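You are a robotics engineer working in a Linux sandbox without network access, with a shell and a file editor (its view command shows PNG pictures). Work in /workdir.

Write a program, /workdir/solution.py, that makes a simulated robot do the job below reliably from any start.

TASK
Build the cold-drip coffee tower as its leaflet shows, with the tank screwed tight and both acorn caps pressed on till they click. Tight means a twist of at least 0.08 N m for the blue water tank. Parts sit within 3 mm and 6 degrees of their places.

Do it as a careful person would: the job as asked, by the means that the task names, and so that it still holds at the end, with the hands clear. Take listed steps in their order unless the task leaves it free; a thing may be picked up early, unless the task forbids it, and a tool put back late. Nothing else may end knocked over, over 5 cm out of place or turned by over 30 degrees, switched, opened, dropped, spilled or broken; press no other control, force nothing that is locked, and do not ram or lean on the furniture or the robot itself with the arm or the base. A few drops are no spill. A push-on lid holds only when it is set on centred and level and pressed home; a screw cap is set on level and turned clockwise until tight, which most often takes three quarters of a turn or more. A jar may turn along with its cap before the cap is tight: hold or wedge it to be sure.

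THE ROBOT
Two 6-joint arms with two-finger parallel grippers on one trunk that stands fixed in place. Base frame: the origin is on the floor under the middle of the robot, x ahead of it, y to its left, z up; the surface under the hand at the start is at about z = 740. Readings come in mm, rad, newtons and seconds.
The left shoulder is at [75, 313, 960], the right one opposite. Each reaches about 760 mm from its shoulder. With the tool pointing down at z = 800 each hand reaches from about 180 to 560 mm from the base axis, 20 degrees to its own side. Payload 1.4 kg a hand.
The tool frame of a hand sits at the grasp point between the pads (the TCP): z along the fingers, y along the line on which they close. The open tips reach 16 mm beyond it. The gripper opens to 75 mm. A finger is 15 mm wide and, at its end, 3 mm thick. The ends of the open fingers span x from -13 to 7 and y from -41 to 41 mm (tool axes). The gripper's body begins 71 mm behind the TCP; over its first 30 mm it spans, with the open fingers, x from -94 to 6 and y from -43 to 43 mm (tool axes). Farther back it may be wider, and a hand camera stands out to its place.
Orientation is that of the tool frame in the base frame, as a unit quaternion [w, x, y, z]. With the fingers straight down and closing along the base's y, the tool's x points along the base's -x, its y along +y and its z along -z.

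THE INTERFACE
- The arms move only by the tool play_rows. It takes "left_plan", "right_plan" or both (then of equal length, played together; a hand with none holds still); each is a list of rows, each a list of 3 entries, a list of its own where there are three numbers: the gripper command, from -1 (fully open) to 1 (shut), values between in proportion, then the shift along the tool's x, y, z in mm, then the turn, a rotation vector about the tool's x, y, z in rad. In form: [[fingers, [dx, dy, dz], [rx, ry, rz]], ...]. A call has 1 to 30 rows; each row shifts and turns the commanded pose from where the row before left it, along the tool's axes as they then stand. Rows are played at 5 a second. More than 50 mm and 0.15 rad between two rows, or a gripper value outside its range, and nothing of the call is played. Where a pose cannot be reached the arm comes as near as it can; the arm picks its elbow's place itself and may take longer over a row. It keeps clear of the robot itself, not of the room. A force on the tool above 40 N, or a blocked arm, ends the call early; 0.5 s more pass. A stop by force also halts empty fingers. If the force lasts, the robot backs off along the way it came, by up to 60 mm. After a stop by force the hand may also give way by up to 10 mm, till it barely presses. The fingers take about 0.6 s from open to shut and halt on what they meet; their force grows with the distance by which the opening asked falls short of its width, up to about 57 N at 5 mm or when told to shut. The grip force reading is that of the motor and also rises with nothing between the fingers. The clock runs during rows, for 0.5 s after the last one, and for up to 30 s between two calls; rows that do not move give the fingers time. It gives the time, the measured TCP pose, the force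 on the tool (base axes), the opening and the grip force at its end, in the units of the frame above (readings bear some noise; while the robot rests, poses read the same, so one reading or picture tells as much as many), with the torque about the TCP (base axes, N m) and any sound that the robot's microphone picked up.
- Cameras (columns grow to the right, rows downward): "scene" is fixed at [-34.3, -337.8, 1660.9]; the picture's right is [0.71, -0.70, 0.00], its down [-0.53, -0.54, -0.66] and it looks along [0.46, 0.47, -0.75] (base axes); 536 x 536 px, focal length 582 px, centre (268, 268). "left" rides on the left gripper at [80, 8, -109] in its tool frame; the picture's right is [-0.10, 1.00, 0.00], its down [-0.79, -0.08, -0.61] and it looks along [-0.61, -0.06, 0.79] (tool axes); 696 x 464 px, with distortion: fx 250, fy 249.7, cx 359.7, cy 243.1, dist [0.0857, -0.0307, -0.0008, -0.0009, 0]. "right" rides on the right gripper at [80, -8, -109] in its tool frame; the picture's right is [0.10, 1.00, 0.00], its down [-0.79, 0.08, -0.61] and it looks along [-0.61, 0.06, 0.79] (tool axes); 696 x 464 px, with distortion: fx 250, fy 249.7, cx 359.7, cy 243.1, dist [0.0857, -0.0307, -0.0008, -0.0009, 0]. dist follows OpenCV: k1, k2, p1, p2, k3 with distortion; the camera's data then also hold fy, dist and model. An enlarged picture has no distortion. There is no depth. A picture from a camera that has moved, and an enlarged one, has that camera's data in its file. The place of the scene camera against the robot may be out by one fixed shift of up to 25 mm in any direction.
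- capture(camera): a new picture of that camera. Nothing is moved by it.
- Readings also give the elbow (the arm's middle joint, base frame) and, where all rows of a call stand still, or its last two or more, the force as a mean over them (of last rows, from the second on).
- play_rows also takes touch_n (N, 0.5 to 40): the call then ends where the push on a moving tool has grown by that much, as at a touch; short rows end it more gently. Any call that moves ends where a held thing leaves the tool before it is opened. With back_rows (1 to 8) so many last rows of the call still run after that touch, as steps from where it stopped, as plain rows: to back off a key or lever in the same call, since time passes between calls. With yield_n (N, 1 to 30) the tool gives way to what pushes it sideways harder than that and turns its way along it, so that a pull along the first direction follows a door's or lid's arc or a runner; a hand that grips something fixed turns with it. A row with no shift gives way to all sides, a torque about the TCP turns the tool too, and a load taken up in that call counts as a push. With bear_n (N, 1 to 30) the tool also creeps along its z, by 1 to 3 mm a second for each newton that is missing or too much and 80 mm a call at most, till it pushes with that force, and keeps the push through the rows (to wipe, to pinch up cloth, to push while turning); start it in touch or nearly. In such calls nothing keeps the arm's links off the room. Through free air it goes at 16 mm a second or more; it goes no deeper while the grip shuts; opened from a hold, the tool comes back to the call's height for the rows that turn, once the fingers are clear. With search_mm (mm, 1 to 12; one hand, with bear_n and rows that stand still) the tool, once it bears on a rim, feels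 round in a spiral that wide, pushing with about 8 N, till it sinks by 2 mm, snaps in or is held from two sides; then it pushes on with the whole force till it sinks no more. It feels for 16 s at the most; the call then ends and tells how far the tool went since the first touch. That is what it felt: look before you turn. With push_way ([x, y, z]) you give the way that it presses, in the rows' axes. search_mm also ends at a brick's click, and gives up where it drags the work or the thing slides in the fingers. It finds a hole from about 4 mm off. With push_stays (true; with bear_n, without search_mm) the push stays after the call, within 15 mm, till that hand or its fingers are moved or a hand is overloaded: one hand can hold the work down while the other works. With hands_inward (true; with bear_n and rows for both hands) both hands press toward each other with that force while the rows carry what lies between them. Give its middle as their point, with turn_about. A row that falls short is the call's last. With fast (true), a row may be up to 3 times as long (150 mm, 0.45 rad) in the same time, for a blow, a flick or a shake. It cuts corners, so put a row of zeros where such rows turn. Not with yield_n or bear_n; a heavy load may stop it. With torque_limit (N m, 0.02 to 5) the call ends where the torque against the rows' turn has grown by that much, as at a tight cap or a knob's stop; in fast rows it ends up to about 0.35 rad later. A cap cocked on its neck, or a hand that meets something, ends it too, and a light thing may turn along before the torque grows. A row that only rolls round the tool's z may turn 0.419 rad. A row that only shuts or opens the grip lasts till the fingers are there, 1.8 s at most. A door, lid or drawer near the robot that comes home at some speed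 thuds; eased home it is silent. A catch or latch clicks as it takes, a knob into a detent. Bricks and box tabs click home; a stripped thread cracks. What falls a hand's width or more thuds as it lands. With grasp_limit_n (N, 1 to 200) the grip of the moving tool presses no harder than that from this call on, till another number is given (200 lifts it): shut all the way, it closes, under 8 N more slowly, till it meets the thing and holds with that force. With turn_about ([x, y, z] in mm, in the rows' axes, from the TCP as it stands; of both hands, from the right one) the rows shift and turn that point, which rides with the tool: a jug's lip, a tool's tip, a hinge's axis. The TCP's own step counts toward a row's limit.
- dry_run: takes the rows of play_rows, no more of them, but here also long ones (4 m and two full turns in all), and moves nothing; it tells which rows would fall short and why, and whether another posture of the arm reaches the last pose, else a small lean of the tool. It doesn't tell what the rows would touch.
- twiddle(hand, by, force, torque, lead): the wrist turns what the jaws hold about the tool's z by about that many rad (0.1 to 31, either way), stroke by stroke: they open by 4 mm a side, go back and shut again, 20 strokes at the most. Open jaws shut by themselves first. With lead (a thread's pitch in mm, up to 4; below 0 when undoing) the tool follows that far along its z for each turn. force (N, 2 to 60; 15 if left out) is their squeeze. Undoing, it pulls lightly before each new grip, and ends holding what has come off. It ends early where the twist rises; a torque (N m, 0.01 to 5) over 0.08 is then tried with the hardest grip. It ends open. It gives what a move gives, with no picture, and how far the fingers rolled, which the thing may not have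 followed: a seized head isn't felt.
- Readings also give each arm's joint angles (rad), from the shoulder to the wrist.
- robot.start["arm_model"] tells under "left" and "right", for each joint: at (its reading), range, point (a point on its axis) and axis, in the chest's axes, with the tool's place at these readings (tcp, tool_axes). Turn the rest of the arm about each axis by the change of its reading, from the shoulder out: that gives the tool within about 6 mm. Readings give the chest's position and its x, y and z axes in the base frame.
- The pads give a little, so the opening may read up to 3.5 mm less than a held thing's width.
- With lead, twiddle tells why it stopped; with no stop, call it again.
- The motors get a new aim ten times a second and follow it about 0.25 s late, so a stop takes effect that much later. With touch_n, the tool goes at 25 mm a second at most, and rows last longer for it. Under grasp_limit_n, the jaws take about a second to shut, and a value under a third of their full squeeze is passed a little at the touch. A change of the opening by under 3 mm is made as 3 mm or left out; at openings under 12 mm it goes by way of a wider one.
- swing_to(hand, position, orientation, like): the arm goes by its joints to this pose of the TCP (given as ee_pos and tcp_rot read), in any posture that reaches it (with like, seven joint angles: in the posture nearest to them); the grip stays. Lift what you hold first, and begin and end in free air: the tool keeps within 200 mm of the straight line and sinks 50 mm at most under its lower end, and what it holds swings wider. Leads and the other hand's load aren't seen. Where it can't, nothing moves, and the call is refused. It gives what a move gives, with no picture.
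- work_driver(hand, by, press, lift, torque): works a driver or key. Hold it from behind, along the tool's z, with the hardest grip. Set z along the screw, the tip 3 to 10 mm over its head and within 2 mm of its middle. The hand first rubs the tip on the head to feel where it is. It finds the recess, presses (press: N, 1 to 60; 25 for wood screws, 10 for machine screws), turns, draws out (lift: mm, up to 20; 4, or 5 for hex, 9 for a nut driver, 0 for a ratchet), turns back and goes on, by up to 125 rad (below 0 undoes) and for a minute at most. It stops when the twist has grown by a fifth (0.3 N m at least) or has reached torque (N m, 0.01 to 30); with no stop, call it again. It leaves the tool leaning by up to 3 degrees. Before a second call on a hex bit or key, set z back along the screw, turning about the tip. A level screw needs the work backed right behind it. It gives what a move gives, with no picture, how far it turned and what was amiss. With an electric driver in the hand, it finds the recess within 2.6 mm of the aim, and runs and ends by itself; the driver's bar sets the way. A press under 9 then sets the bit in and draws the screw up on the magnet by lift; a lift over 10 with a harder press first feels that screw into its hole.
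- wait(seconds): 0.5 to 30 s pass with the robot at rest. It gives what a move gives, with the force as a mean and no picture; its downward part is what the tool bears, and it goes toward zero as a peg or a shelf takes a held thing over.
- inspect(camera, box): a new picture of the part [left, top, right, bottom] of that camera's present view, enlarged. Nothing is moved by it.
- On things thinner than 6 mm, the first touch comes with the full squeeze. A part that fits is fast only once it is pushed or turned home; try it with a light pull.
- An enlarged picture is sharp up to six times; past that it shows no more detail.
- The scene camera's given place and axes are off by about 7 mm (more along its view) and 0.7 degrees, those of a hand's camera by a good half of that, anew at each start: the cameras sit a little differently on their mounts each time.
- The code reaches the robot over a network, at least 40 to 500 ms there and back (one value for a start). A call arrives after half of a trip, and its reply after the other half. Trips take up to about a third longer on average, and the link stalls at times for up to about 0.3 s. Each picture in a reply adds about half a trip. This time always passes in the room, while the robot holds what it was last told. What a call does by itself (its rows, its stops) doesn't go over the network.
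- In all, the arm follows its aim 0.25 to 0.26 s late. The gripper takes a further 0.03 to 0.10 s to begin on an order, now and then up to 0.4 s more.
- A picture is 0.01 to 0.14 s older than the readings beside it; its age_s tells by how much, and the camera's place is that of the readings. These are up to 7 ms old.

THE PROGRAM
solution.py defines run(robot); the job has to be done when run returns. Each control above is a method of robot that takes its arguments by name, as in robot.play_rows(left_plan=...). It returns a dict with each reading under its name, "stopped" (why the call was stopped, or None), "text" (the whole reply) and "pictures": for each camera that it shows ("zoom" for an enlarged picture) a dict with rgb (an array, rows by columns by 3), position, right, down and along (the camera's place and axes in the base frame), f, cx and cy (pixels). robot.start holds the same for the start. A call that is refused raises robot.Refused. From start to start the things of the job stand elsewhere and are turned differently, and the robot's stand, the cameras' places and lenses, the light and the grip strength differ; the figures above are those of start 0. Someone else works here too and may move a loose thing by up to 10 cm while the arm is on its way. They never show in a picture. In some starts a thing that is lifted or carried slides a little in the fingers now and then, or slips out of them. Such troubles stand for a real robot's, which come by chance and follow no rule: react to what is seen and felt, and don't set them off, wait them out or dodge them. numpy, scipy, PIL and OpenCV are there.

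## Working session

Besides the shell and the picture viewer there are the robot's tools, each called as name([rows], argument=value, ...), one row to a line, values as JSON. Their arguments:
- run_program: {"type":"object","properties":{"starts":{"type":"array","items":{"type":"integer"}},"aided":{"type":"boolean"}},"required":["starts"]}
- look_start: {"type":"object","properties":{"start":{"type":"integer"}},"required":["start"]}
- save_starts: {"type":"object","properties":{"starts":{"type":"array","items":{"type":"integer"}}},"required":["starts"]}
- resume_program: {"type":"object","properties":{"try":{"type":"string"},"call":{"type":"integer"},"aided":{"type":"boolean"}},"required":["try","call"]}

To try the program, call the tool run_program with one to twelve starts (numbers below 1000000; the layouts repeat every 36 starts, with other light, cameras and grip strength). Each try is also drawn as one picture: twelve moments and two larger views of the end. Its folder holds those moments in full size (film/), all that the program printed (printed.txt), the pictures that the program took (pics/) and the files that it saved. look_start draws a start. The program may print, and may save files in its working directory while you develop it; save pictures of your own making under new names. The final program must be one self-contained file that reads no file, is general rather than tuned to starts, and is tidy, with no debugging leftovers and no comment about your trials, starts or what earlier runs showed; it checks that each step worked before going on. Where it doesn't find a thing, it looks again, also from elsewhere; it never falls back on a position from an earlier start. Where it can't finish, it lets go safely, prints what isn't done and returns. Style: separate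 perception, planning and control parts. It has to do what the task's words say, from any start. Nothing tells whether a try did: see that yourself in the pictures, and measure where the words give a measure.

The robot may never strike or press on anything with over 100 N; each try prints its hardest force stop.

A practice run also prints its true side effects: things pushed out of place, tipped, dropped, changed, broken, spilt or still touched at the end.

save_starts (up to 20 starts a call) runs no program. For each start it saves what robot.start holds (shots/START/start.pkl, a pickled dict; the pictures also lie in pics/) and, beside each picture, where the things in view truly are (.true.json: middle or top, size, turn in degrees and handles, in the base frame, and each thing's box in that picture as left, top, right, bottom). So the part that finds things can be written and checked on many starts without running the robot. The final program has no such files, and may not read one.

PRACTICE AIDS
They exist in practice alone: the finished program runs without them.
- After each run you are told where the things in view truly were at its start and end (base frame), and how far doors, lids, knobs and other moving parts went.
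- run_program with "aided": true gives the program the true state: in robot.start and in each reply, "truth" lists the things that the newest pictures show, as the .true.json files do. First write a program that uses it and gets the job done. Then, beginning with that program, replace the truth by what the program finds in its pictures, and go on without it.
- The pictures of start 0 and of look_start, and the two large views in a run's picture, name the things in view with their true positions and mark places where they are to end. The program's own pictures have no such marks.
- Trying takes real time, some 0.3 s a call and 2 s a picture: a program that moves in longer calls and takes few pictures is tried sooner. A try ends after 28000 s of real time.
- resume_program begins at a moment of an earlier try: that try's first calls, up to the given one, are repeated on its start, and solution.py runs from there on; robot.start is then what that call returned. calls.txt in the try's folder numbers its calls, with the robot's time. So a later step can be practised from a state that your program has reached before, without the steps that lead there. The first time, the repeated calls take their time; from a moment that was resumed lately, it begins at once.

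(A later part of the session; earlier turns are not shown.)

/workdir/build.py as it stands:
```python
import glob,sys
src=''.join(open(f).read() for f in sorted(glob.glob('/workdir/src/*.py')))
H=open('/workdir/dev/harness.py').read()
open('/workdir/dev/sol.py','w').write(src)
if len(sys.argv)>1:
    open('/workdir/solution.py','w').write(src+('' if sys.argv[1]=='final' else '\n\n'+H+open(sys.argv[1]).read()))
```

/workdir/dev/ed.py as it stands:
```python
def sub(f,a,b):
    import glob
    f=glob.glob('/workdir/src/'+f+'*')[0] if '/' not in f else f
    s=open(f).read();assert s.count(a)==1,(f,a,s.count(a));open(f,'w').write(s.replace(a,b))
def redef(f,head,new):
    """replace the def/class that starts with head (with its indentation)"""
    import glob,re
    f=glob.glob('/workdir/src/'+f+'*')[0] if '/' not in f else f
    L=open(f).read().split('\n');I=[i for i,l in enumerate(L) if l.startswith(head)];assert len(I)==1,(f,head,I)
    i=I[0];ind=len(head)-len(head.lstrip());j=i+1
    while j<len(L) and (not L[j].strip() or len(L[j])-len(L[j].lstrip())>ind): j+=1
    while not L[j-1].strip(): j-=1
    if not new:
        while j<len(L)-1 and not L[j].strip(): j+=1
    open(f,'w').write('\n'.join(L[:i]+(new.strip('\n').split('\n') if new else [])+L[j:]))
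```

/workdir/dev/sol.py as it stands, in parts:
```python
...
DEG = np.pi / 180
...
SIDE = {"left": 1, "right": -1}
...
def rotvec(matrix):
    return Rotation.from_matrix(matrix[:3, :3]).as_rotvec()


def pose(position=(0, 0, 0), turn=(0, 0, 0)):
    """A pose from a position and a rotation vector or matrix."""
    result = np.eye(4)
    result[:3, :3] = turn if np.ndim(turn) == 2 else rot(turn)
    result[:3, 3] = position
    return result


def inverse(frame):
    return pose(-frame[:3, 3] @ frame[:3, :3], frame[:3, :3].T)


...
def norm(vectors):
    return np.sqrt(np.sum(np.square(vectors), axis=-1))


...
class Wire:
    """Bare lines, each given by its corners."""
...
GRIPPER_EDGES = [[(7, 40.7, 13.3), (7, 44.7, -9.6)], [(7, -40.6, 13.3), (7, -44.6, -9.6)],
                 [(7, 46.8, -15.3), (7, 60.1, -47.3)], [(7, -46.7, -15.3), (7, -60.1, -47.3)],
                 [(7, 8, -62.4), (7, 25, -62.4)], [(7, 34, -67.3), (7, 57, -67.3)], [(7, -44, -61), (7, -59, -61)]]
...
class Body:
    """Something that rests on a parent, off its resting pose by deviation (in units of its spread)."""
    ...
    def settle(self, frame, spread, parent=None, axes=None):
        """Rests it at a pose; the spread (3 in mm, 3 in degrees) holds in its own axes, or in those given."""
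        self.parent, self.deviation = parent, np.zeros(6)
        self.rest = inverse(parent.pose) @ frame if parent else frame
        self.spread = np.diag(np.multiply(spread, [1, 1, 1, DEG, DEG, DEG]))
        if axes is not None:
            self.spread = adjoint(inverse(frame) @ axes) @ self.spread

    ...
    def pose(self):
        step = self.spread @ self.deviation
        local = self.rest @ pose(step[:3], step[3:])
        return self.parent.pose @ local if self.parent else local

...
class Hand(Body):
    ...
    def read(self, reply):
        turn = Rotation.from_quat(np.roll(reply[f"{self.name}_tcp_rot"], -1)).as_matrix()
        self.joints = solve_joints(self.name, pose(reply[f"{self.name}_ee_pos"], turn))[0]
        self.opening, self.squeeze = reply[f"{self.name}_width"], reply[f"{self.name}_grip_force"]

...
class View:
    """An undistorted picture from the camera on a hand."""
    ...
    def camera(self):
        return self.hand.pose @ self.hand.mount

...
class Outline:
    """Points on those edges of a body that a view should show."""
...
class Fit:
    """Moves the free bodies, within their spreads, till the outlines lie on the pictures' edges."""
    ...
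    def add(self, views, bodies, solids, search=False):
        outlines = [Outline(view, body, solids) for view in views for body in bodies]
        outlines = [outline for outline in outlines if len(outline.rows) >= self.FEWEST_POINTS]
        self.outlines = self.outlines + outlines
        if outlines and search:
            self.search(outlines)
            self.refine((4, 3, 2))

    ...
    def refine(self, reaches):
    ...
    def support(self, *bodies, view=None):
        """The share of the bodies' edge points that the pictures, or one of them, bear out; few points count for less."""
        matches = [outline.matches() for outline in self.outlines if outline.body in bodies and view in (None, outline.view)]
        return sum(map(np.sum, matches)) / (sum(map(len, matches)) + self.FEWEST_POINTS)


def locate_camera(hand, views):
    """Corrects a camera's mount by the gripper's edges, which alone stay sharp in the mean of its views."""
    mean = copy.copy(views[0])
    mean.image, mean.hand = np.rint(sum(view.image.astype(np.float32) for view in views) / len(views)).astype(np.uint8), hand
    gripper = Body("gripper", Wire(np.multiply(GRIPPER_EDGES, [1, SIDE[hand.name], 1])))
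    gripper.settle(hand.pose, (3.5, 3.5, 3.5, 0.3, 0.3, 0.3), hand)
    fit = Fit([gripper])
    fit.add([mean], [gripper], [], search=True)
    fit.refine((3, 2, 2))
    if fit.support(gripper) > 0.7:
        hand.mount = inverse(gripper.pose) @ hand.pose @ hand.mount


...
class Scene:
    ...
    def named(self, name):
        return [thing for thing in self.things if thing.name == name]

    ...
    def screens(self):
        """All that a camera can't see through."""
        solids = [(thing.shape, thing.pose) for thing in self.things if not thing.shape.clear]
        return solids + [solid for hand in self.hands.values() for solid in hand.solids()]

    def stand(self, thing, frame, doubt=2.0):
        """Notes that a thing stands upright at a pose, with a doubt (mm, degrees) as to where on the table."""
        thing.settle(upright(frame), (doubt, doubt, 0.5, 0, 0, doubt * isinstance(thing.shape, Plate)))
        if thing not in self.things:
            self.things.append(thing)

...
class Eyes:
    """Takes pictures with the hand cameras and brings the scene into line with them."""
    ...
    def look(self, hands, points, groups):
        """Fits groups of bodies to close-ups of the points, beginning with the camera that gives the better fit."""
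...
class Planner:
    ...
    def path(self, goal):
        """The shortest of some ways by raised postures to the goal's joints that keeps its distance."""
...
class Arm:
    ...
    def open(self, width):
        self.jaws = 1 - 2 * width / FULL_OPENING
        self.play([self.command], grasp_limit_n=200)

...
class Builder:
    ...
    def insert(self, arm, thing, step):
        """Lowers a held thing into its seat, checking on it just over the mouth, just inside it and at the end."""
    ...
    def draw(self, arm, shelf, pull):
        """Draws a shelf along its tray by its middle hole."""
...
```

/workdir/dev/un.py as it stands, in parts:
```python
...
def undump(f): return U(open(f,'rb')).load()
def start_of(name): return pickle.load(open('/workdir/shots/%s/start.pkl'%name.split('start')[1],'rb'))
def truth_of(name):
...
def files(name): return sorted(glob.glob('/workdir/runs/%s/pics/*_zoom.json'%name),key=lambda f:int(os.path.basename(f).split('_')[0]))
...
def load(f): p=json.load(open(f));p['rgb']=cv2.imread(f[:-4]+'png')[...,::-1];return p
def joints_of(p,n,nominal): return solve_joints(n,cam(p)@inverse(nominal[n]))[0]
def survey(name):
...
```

View /workdir/tmp/v.jpg

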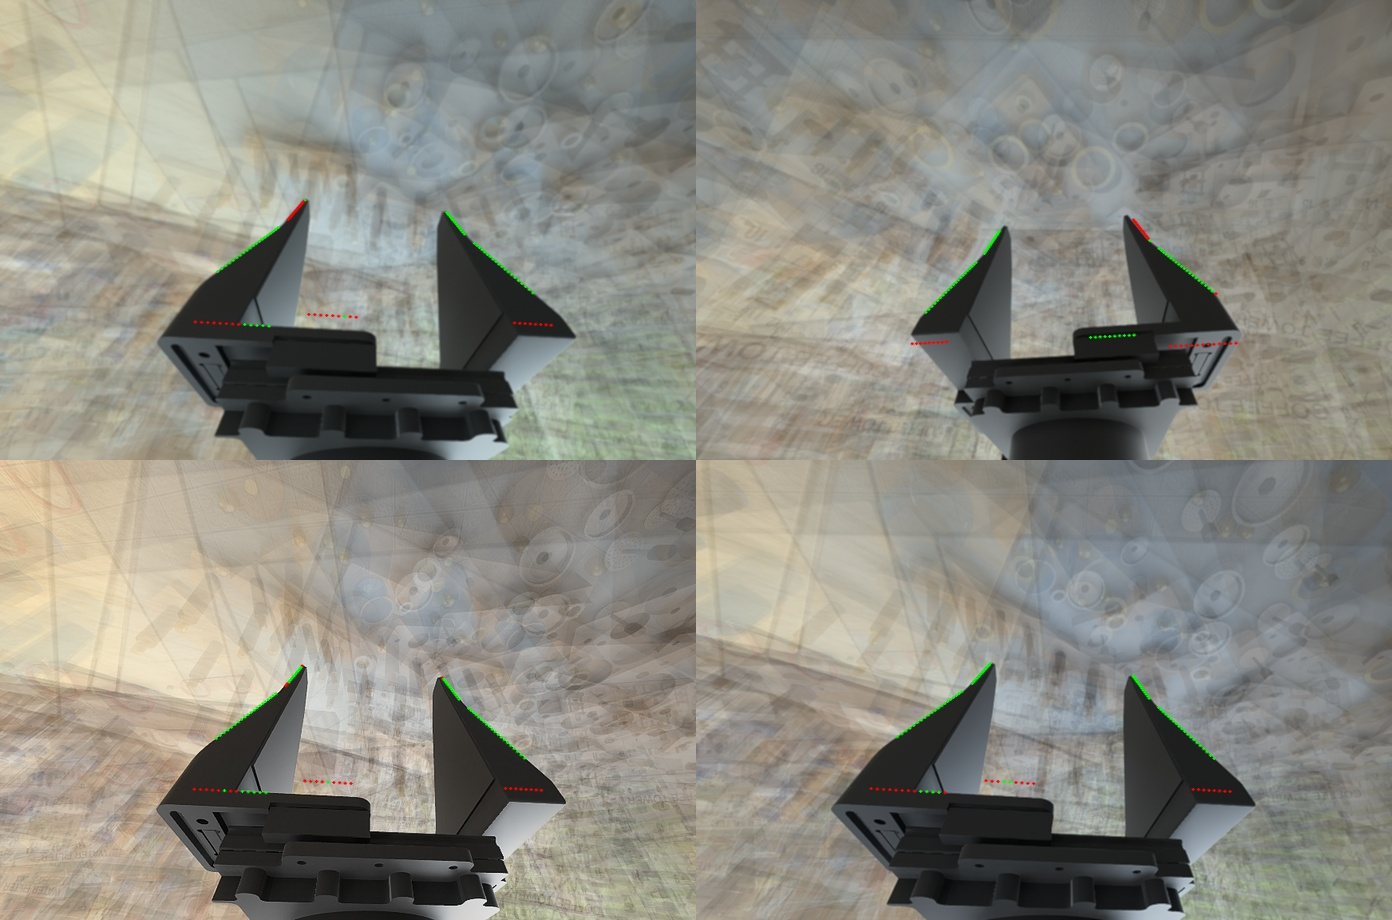

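```bash
cd /workdir && cat > tmp/c6.py <<'E'
import sys; sys.path.insert(0,'/workdir/dev')
from un import *
np.set_printoptions(precision=1,suppress=True,linewidth=200)
M=undump('tmp/means.pkl');base={}
for sp in (3.5,6,8,12):
  R=[]
  for (s,n),(name,mean) in M.items():
    hand=mean.hand
    g=Body("gripper", Wire(np.multiply(GRIPPER_EDGES, [1, SIDE[n], 1])))
    g.settle(hand.pose, (sp,sp,sp, 0.3, 0.3, 0.3), hand)
    fit = Fit([g]);fit.add([mean], [g], [], search=True);fit.refine((3, 2, 2))
    d=g.deviation*[sp,sp,sp,.3,.3,.3];base.setdefault((s,n),d)
    R.append((fit.support(g),s,n,d,norm(d-base[s,n])))
  R.sort(key=lambda r:r[0]);print(sp,[(round(float(r[0]),2),r[1],r[2][0]) for r in R[:6]],'change',np.sort([r[4] for r in R])[-8:])
  D=np.array([r[3] for r in R]);print(D.mean(0),D.std(0),np.abs(D).max(0))
for r in sorted(R,key=lambda r:-norm(r[3][:3]))[:8]: print(r[1:4])
E
python3 tmp/c6.py
```

```text
3.5 [(0.58, 30, 'r'), (0.6, 26, 'l'), (0.66, 72, 'r'), (0.69, 90, 'r'), (0.73, 29, 'r'), (0.92, 0, 'r')] change [0. 0. 0. 0. 0. 0. 0. 0.]
[-0.7 -0.1 -1.3  0.  -0.1 -0. ] [3.8 2.5 3.7 0.2 0.1 0.1] [ 9.6  6.9 10.1  0.6  0.3  0.4]
6 [(0.68, 29, 'r'), (0.92, 0, 'r'), (0.92, 11, 'r'), (0.92, 13, 'r'), (0.92, 14, 'r'), (0.92, 17, 'r')] change [0.  0.  0.  5.8 6.4 6.6 6.6 8.2]
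[-0.7 -0.1 -1.5  0.  -0.1 -0. ] [3.9 2.5 4.2 0.2 0.1 0.1] [10.6  6.9 13.   0.6  0.3  0.4]
8 [(0.69, 21, 'r'), (0.71, 29, 'r'), (0.92, 0, 'r'), (0.92, 11, 'r'), (0.92, 13, 'r'), (0.92, 14, 'r')] change [0.  0.1 1.8 5.9 6.4 6.6 6.6 8.2]
[-0.7 -0.1 -1.5  0.  -0.1 -0. ] [4.  2.5 4.2 0.2 0.1 0.1] [10.6  6.9 13.   0.6  0.3  0.4]
12 [(0.71, 13, 'r'), (0.71, 21, 'r'), (0.92, 0, 'r'), (0.92, 11, 'r'), (0.92, 14, 'r'), (0.92, 17, 'r')] change [0.1 1.8 1.9 5.9 6.4 6.4 6.6 6.6]
[-0.7 -0.1 -1.5  0.  -0.1 -0. ] [4.  2.5 4.2 0.2 0.1 0.1] [10.6  6.9 11.8  0.6  0.3  0.4]
(26, 'left', array([-10.6,   0.4,   9.3,   0.3,  -0.2,  -0.2]))
(30, 'right', array([10.5,  2.9, -7. ,  0.1, -0. , -0. ]))
(21, 'right', array([  2. ,   2.9, -11.8,   0.1,  -0.2,  -0. ]))
(90, 'right', array([ 8.2, -2.6, -8.6, -0.1, -0.1,  0.1]))
(29, 'right', array([  1.7,  -0.3, -11.3,  -0.2,  -0.2,   0.1]))
(13, 'right', array([  4. ,   0.1, -10.7,   0.1,  -0.3,  -0.1]))
(46, 'right', array([-9.6,  4.2,  0.7,  0.2, -0.1, -0.1]))
(77, 'left', array([-4.9, -0.8,  9.2,  0. , -0. , -0. ]))
```

```bash
cd /workdir && cat > tmp/c6.py <<'E'
import sys; sys.path.insert(0,'/workdir/dev')
from un import *
np.set_printoptions(precision=2,suppress=True,linewidth=200)
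M=undump('tmp/means.pkl');rng=np.random.default_rng(0)
def one(mean,frame,sp):
    hand=mean.hand
    g=Body("gripper", Wire(np.multiply(GRIPPER_EDGES, [1, SIDE[hand.name], 1])))
    g.settle(frame, (sp,sp,sp, 0.3, 0.3, 0.3), hand)
    fit = Fit([g]);fit.add([mean], [g], [], search=True);fit.refine((3, 2, 2))
    return fit.support(g),g.pose
def best(mean): return max((one(mean,mean.hand.pose,sp) for sp in (3.5,6,12)),key=lambda r:r[0])
def again(mean):
    r=(0,mean.hand.pose)
    for sp in (8,4,4): r=one(mean,pose(r[1][:3,3],mean.hand.pose[:3,:3]),sp)
    return r
R=[]
for (s,n),(name,mean) in M.items():
    h=mean.hand;m0=h.mount;r=best(mean);true=inverse(r[1])@h.pose@h.mount
    for k in range(3):
        h.mount=m0 if k==0 else pose(true[:3,3]+rng.normal(0,8,3),m0[:3,:3])
        row=[]
        for f in (best,again):
            r=f(mean);row+=[r[0],norm((inverse(r[1])@h.pose@h.mount-true)[:3,3])]
        R.append(row+[norm(h.mount[:3,3]-true[:3,3])])
R=np.array(R);print(len(R),(R[:,1]>0.3).sum(),(R[:,3]>0.3).sum());print(R[(R[:,3]>0.3)][:10])
E
time python3 tmp/c6.py
```

```text
264 19 0
[]
real	2m15.339s
user	1m46.207s
sys	0m28.018s
```

```bash
cd /workdir && python3 - <<'E'
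import sys; sys.path.insert(0,'dev')
from ed import *
sub('42','''    gripper.settle(hand.pose, (3.5, 3.5, 3.5, 0.3, 0.3, 0.3), hand)
    fit = Fit([gripper])
    fit.add([mean], [gripper], [], search=True)
    fit.refine((3, 2, 2))
''','''    gripper.settle(hand.pose, np.zeros(6))
    for doubt in (8, 4, 4):
        gripper.settle(pose(gripper.position, hand.pose[:3, :3]), (doubt, doubt, doubt, 0.3, 0.3, 0.3), hand)
        fit = Fit([gripper])
        fit.add([mean], [gripper], [], search=True)
        fit.refine((3, 2, 2))
''')
sub('/workdir/dev/un.py',"def start_of(name): return pickle","def start_of(name): return lib0.load('/workdir/runs/'+name)[0]['r'] if os.path.exists('/workdir/runs/'+name+'/out.txt') or int(name[:3])<99 else pickle")
E
python3 build.py; rm dev/ucache_099_start{26,29,30}.pkl; ls -d runs/*_start* | awk -F'[_/]' '{s=substr($3,6)%36; a[s]=a[s]" "$2"_"substr($3,6)} END{for(k=0;k<20;k++) print k, substr(a[k],length(a[k])-60)}'; (python3 dev/un.py 099_start{26,29,30} & python3 dev/mock.py 0 25 21 28; wait) 2>&1 | cut -c1-400 | tail -30
```

```text
0 002_0 003_0 004_0 016_0 023_0 048_0 049_0 053_36 068_0 098_72
1  004_1 005_1 006_1 007_1 011_1 051_1 098_73
2  008_2 012_2 013_2 014_2 051_2 098_74
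3  008_3 016_3 023_3 053_39
4  008_4 015_4 016_4 023_4 048_4 051_4 068_4
5  008_5 012_5 051_5 098_77
6  008_6 016_6 023_6 048_6 053_42
7  008_7 016_7 023_7 045_7 048_7 049_7 050_7 051_7
8  008_8 009_8 010_8 011_8 012_8 013_8 014_8 051_8 098_80
9  008_9 009_9 011_9 012_9 013_9 014_9 051_9 052_9 098_81
10  008_10 015_10 053_46
11 23_11 036_11 043_11 044_11 048_11 048_47 049_11 053_83 068_11
12  008_12 053_48 098_84
13 22_13 023_13 024_13 045_13 048_13 049_13 051_13 068_13 098_85
14  016_14 023_14 045_14 048_14 049_14 050_14 051_14 068_14
15  053_51
16  053_52 054_52 068_52
17 46_17 047_17 048_17 048_53 049_17 050_17 051_17 068_17 098_89
18 89_54 090_54 091_54 092_54 093_54 094_54 095_54 096_54 098_90
19  053_55 097_55
Trying again: no place to watch from.
Trying again: no place to watch from.
Trying again: no place to watch from.
Trying again: no place to watch from.
25 FAIL [('two-pin post', -1)] Setback('no place to watch from') ['assemble', 'persist', 'persist', '<lambda>', 'b', 'build', 'put_in', 'watch'] funL15/+24 twoL60/-29 twoL70/-41
Trying again: the square-hole shelf is out of reach.
Trying again: the square-hole shelf is out of reach.
Trying again: the square-hole shelf is out of reach.
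Trying again: the square-hole shelf is out of reach.
21 FAIL [('square-hole shelf', 0)] Setback('the square-hole shelf is out of reach') ['assemble', 'persist', 'persist', '<lambda>', 'b', 'build', 'put_in', 'fetch', 'relay', '<lambda>', 'draw'] DRAW DRAW DRAW
28 ok 1038s cpu 30 corL35/+72 carL10/+36 funL10/+12 twoL40/-24 twoL45/-36 rouL15/+85 colL15/+0 cupL15/-12 filL20/-24 disL20/-36 socL50/-36 socL65/-12 squL45/+85 acoL20/-48 acoL35/-48 valL25/-15 tanL40/-36 lidL35/-48
099_start26 [] [] 
099_start29 [] [] 
099_start30 [] [] 
```

View /workdir/runs/099_start25/film.png

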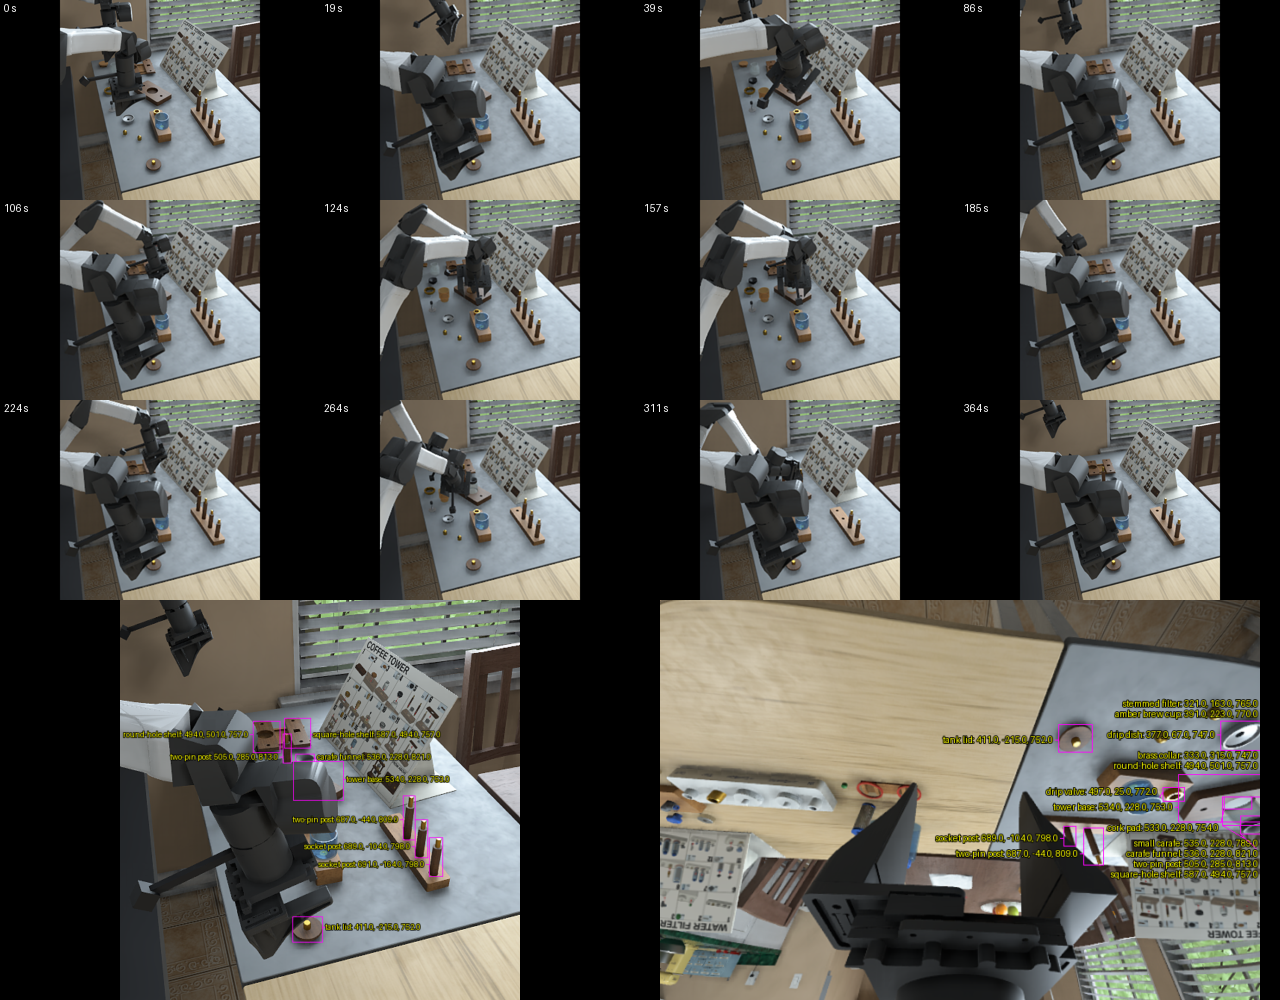

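```bash
cd /workdir && (nohup python3 dev/un.py 098_start{72,73,74,77,80,81,84,85,89,90} > tmp/un_a.txt 2>&1 &) ; (nohup python3 dev/un.py 053_start{39,42,46,83,51,52,55} 051_start{4,7,14} > tmp/un_b.txt 2>&1 &); python3 - <<'E'
import re
for s in (28,21,22):
    L=[l.split() for l in open(f'/workdir/runs/099_start{s}/calls.txt')]
    I=[(int(l[0]),float(l[1])) for l in L if l[3]=='inspect']
    print(s,[i for i in I if 640<i[0]<960][:200:1] if s==21 else [i[0] for i in I if 560<i[0]<960])
E
```

```text
28 [574, 577, 578, 584, 585, 590, 591, 596, 597, 601, 602, 608, 609, 612, 618, 620, 622, 624, 626, 628, 630, 632, 635, 637, 639, 641, 643, 645, 647, 649, 651, 653, 656, 658, 660, 662, 664, 666, 668, 671, 673, 675, 677, 679, 681, 683, 685, 687, 689, 692, 698, 700, 702, 704, 706, 708, 710, 712, 715, 717, 719, 721, 723, 725, 727, 729, 731, 733, 736, 738, 740, 742, 744, 746, 748, 751, 753, 755, 757, 759, 761, 763, 765, 767, 769, 772, 778, 780, 782, 784, 786, 788, 790, 792, 795, 797, 799, 801, 803, 805, 807, 809, 811, 813, 816, 818, 820, 822, 824, 826, 828, 831, 833, 835, 837, 839, 841, 843, 845, 847, 849, 852, 858, 860, 862, 864, 866, 868, 870, 872, 875, 877, 879, 881, 883, 885, 887, 889, 891, 893, 896, 898, 900, 902, 904, 906, 908, 911, 913, 915, 917, 919, 921, 923, 925, 927, 929, 932]
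21 [(642, 761.5), (651, 772.5), (656, 780.0), (658, 781.7), (667, 792.8), (674, 800.8), (676, 802.2), (689, 817.9), (699, 828.6), (701, 830.2), (710, 841.8), (719, 851.8), (721, 853.1), (730, 864.2), (734, 870.6), (736, 872.2), (752, 890.4), (758, 898.3), (760, 899.9), (771, 912.8), (780, 923.0), (782, 924.4), (791, 936.0), (795, 941.9), (797, 943.3), (814, 962.5), (818, 968.6), (820, 970.1), (829, 982.0), (833, 988.6), (835, 990.1), (844, 1001.0), (849, 1007.8), (851, 1009.3)]
22 [561, 564, 565, 573, 574, 579, 580, 586, 587, 590, 594, 597, 598, 605, 606, 614, 615, 618, 619, 625, 626, 629, 640, 646, 648, 650, 652, 654, 656, 658, 660, 662, 664, 667, 669, 671, 673, 675, 677, 679, 681, 683, 685, 688, 690, 692, 694, 696, 698, 700, 702, 704, 707, 709, 711, 713, 715, 717, 719, 721, 723, 725, 728, 734, 737, 738, 741, 742, 748, 749, 757, 758, 764, 765, 768, 772, 775, 776, 781, 782, 786, 787, 800, 801, 804, 810, 813, 814, 819, 820, 822, 823, 829, 830, 842, 843, 846, 852, 855, 856, 862, 863, 865, 866, 871, 872, 879, 880, 886, 887, 890, 897, 900, 901, 905, 906, 908, 909, 916, 917, 918, 919, 927, 928, 933, 934, 944, 945, 953, 954]
```

```bash
cd /workdir && cat > tmp/m.py <<'E'
import sys,cv2,numpy as np
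I=[]
for a in sys.argv[1:]:
    r,n=a.split(':');im=cv2.resize(cv2.imread('/workdir/runs/%s/pics/%03d_zoom.png'%(r,int(n))),(464,309));cv2.putText(im,a,(5,15),0,0.5,(0,255,255),1);I.append(im)
while len(I)%3: I.append(I[0]*0)
cv2.imwrite('/workdir/tmp/v.jpg',np.vstack([np.hstack(I[i:i+3]) for i in range(0,len(I),3)]))
E
python3 tmp/m.py 099_start28:{612,692,772} 099_start22:{629,640,728} 099_start21:{642,651,656,667,674,844}
```

```text
[ WARN:0@0.018] global loadsave.cpp:275 findDecoder imread_('/workdir/runs/099_start28/pics/612_zoom.png'): can't open/read file: check file path/integrity
Traceback (most recent call last):
  File "/workdir/tmp/m.py", line 4, in <module>
    r,n=a.split(':');im=cv2.resize(cv2.imread('/workdir/runs/%s/pics/%03d_zoom.png'%(r,int(n))),(464,309));cv2.putText(im,a,(5,15),0,0.5,(0,255,255),1);I.append(im)
                        ~~~~~~~~~~^^^^^^^^^^^^^^^^^^^^^^^^^^^^^^^^^^^^^^^^^^^^^^^^^^^^^^^^^^^^^^^^^^^^^^^^
cv2.error: OpenCV(4.12.0) /io/opencv/modules/imgproc/src/resize.cpp:4208: error: (-215:Assertion failed) !ssize.empty() in function 'resize'
```

View /workdir/tmp/v.jpg

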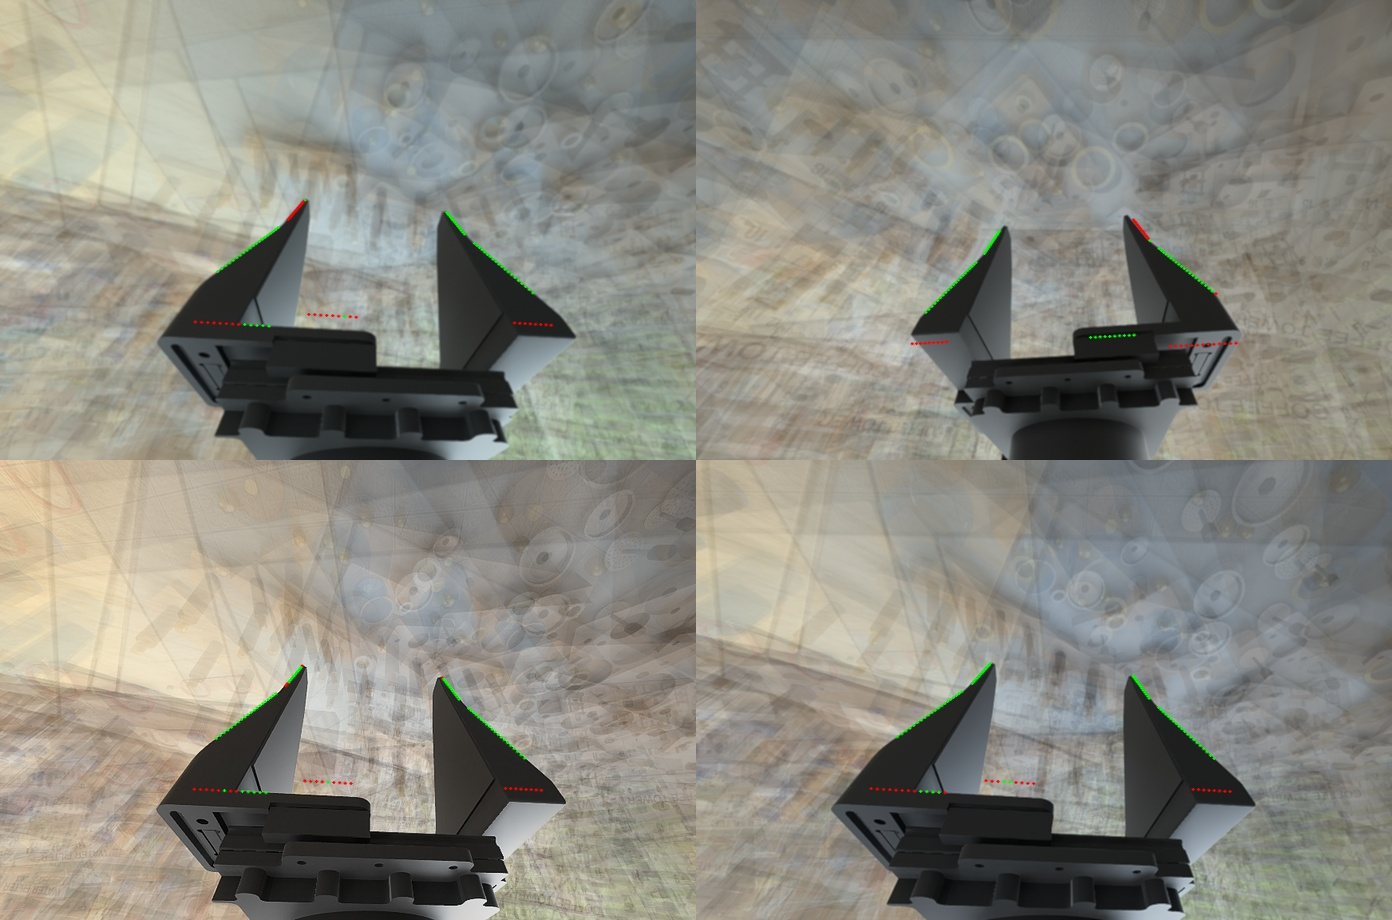

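```bash
cd /workdir && cat >> dev/un.py <<'E'
def file_of(name,call):
    C=[int(l.split()[0]) for l in open('/workdir/runs/%s/calls.txt'%name) if 'inspect' in l];F=files(name)
    assert len(C)==len(F),(len(C),len(F));return F[C.index(call)]
E
cat > tmp/m.py <<'E'
import sys; sys.path.insert(0,'/workdir/dev')
from un import *
I=[]
for a in sys.argv[1:]:
    r,n=a.split(':');im=cv2.resize(cv2.imread(file_of(r,int(n))[:-4]+'png'),(464,309));cv2.putText(im,a,(5,15),0,0.5,(0,255,255),1);I.append(im)
while len(I)%3: I.append(I[0]*0)
cv2.imwrite('/workdir/tmp/v.jpg',np.vstack([np.hstack(I[i:i+3]) for i in range(0,len(I),3)]))
E
python3 tmp/m.py 099_start28:{612,692,772} 099_start22:{629,640,728} 099_start21:{642,651,656,667,674,844}
```

```text
(no output)
```

View /workdir/tmp/v.jpg

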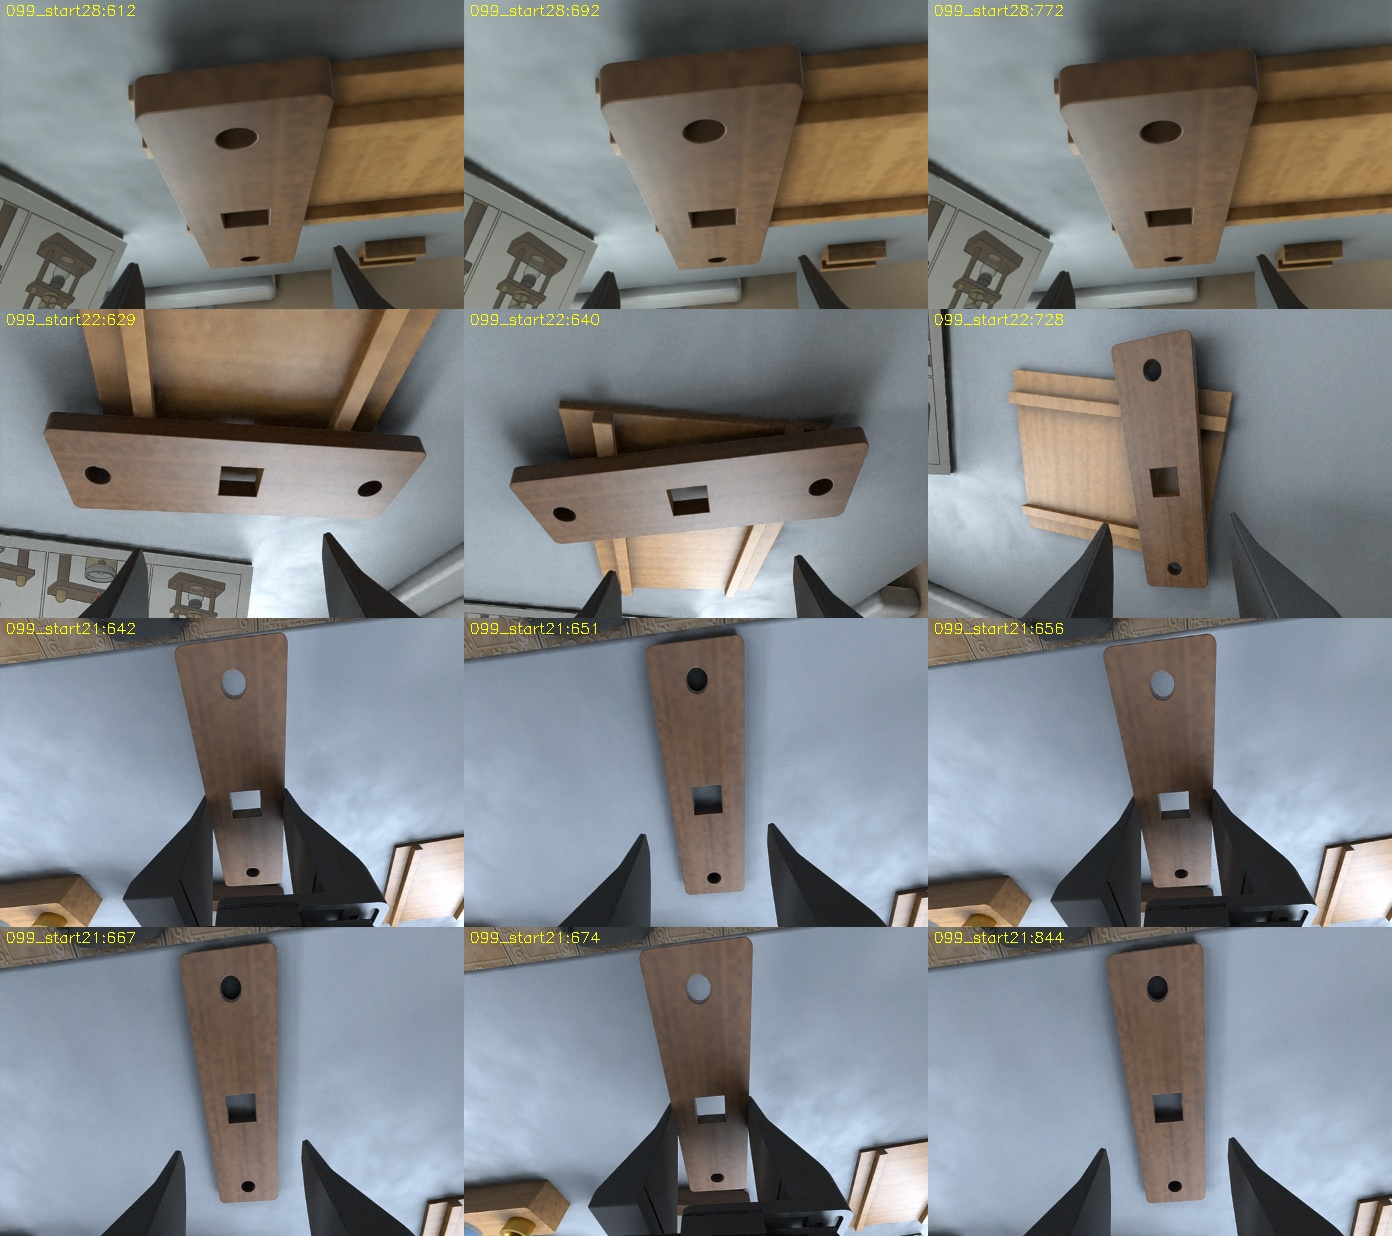

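```bash
cd /workdir && cat > tmp/c7.py <<'E'
import sys; sys.path.insert(0,'/workdir/dev')
from un import *
np.set_printoptions(precision=1,suppress=True,linewidth=200)
name='099_start28';nominal=survey(name)[3];I=[]
for call in (612,692):
    S=pickle.load(open('tmp/scene28.pkl','rb'));h=S.hands['left'];S.hands['right'].read(start_of(name));t=S.named('square-hole shelf')[0];S.things=[t]
    p=load(file_of(name,call));h.joints=joints_of(p,'left',nominal);h.opening=61.5;v=View(p,h)
    I.append(draw(v,[Outline(v,t,S.screens())]))
    Eyes.close_up=lambda s,hand,points:v
    S.stand(t,t.pose,2.0);fit=Eyes(None,S).look([h],None,[[t]])
    print(fit.support(t),fit.outlines[0].tolerance,v.focal,h.deviation,t.deviation,h.joints,v.camera[:3,3],t.position)
    I.append(draw(v,fit.outlines))
cv2.imwrite('/workdir/tmp/v.jpg',np.vstack([np.hstack(I[:2]),np.hstack(I[2:])]))
E
python3 tmp/c7.py
```

```text
0.41346153846153844 0.9176319319683287 690.1912420494585 [ 1.2  0.4  0.2 -0.1 -0.8  0.1] [ 1.2  0.6  0.2  0.   0.  -0.3] [-0.1  1.3  0.6  1.2  2.3  1.3] [570.5 298.  831.5] [589.7 485.9 752.1]
0.40384615384615385 0.9054317092188567 646.6980955491667 [ 0.8  0.3  0.1 -0.2  0.3  0. ] [ 0.8  0.5  0.2  0.   0.  -0.3] [-0.1  1.3  0.6  1.2  2.3  1.3] [571.9 306.2 832.7] [590.  485.  752.1]
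```

View /workdir/tmp/v.jpg

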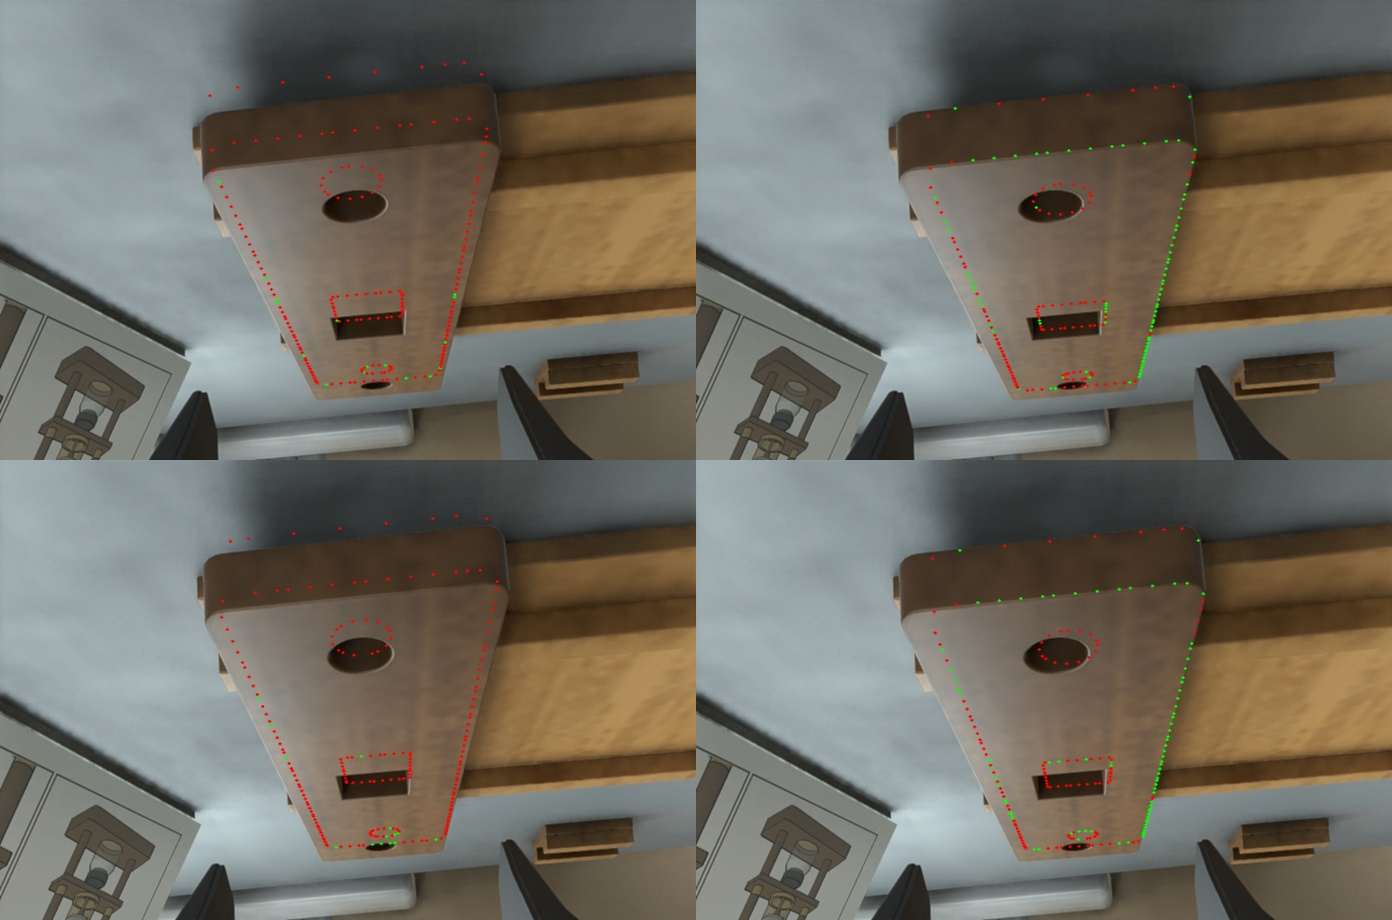

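```bash
cd /workdir && cat > tmp/c7.py <<'E'
import sys; sys.path.insert(0,'/workdir/dev')
from un import *
np.set_printoptions(precision=1,suppress=True,linewidth=200)
name='099_start28';nominal=survey(name)[3];I=[]
for call in (612,692):
  for k in (1,2,4):
    S=pickle.load(open('tmp/scene28.pkl','rb'));h=S.hands['left'];S.hands['right'].read(start_of(name));t=S.named('square-hole shelf')[0];S.things=[t]
    p=load(file_of(name,call));h.joints=joints_of(p,'left',nominal);h.opening=61.5;v=View(p,h);c0=v.camera;T0=h.pose;h.spread=h.spread*k
    Eyes.close_up=lambda s,hand,points:v
    S.stand(t,t.pose,2.0);out=[]
    for i in range(4):
        fit=Eyes(None,S).look([h],None,[[t]]);out.append(round(float(fit.support(t)),2))
    print(k,out,h.spread@h.deviation/DEG,t.spread@t.deviation,(v.camera-c0)[:3,3],(h.pose-T0)[:3,3],rotvec(h.pose@inverse(T0))/DEG)
E
python3 tmp/c7.py; cat tmp/un_a.txt tmp/un_b.txt
```

```text
1 [0.41, 0.4, 0.4, 0.4] [ 0.2  0.   0.  -0.  -0.2  0. ] [ 2.5  1.2  0.1  0.   0.  -0. ] [-0.  -2.3 -0.4] [ 0.5 -2.4 -0.7] [-0.2  0.  -0.2]
2 [0.51, 0.5, 0.85, 0.84] [-0.3  0.7  0.2 -0.5  0.1  0.1] [-1.9  2.4  0.4  0.   0.   0. ] [-0.5  2.6 -7. ] [-1.5  2.8 -6.9] [0.1 0.4 0.4]
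4 [0.5, 0.83, 0.84, 0.84] [-0.4  0.8  0.2 -0.8  0.1 -0. ] [-0.9  1.4  0.1  0.   0.   0. ] [ 0.3  3.8 -7.6] [-0.6  4.  -7.4] [0.1 0.1 0.4]
1 [0.4, 0.41, 0.41, 0.4] [ 0.1  0.   0.  -0.   0.1  0. ] [ 1.7  0.9  0.1  0.   0.  -0. ] [ 0.  -1.2 -0.4] [ 0.3 -1.2 -0.2] [ 0.1  0.  -0.1]
2 [0.47, 0.45, 0.47, 0.47] [-0.1  0.3  0.2  0.1 -0.5 -0. ] [-0.2 -0.1  0.1  0.   0.  -0. ] [-1.7 -0.4 -2.7] [-1.8 -0.6 -4.1] [-0.5  0.5 -0. ]
4 [0.45, 0.45, 0.47, 0.48] [ 0.6  0.5  0.3  0.1 -0.5  0.3] [ 0.8 -0.4  0.1  0.   0.  -0. ] [-1.8 -6.4 -5.5] [-1.1 -6.7 -7. ] [-0.5  0.6 -0.4]
```

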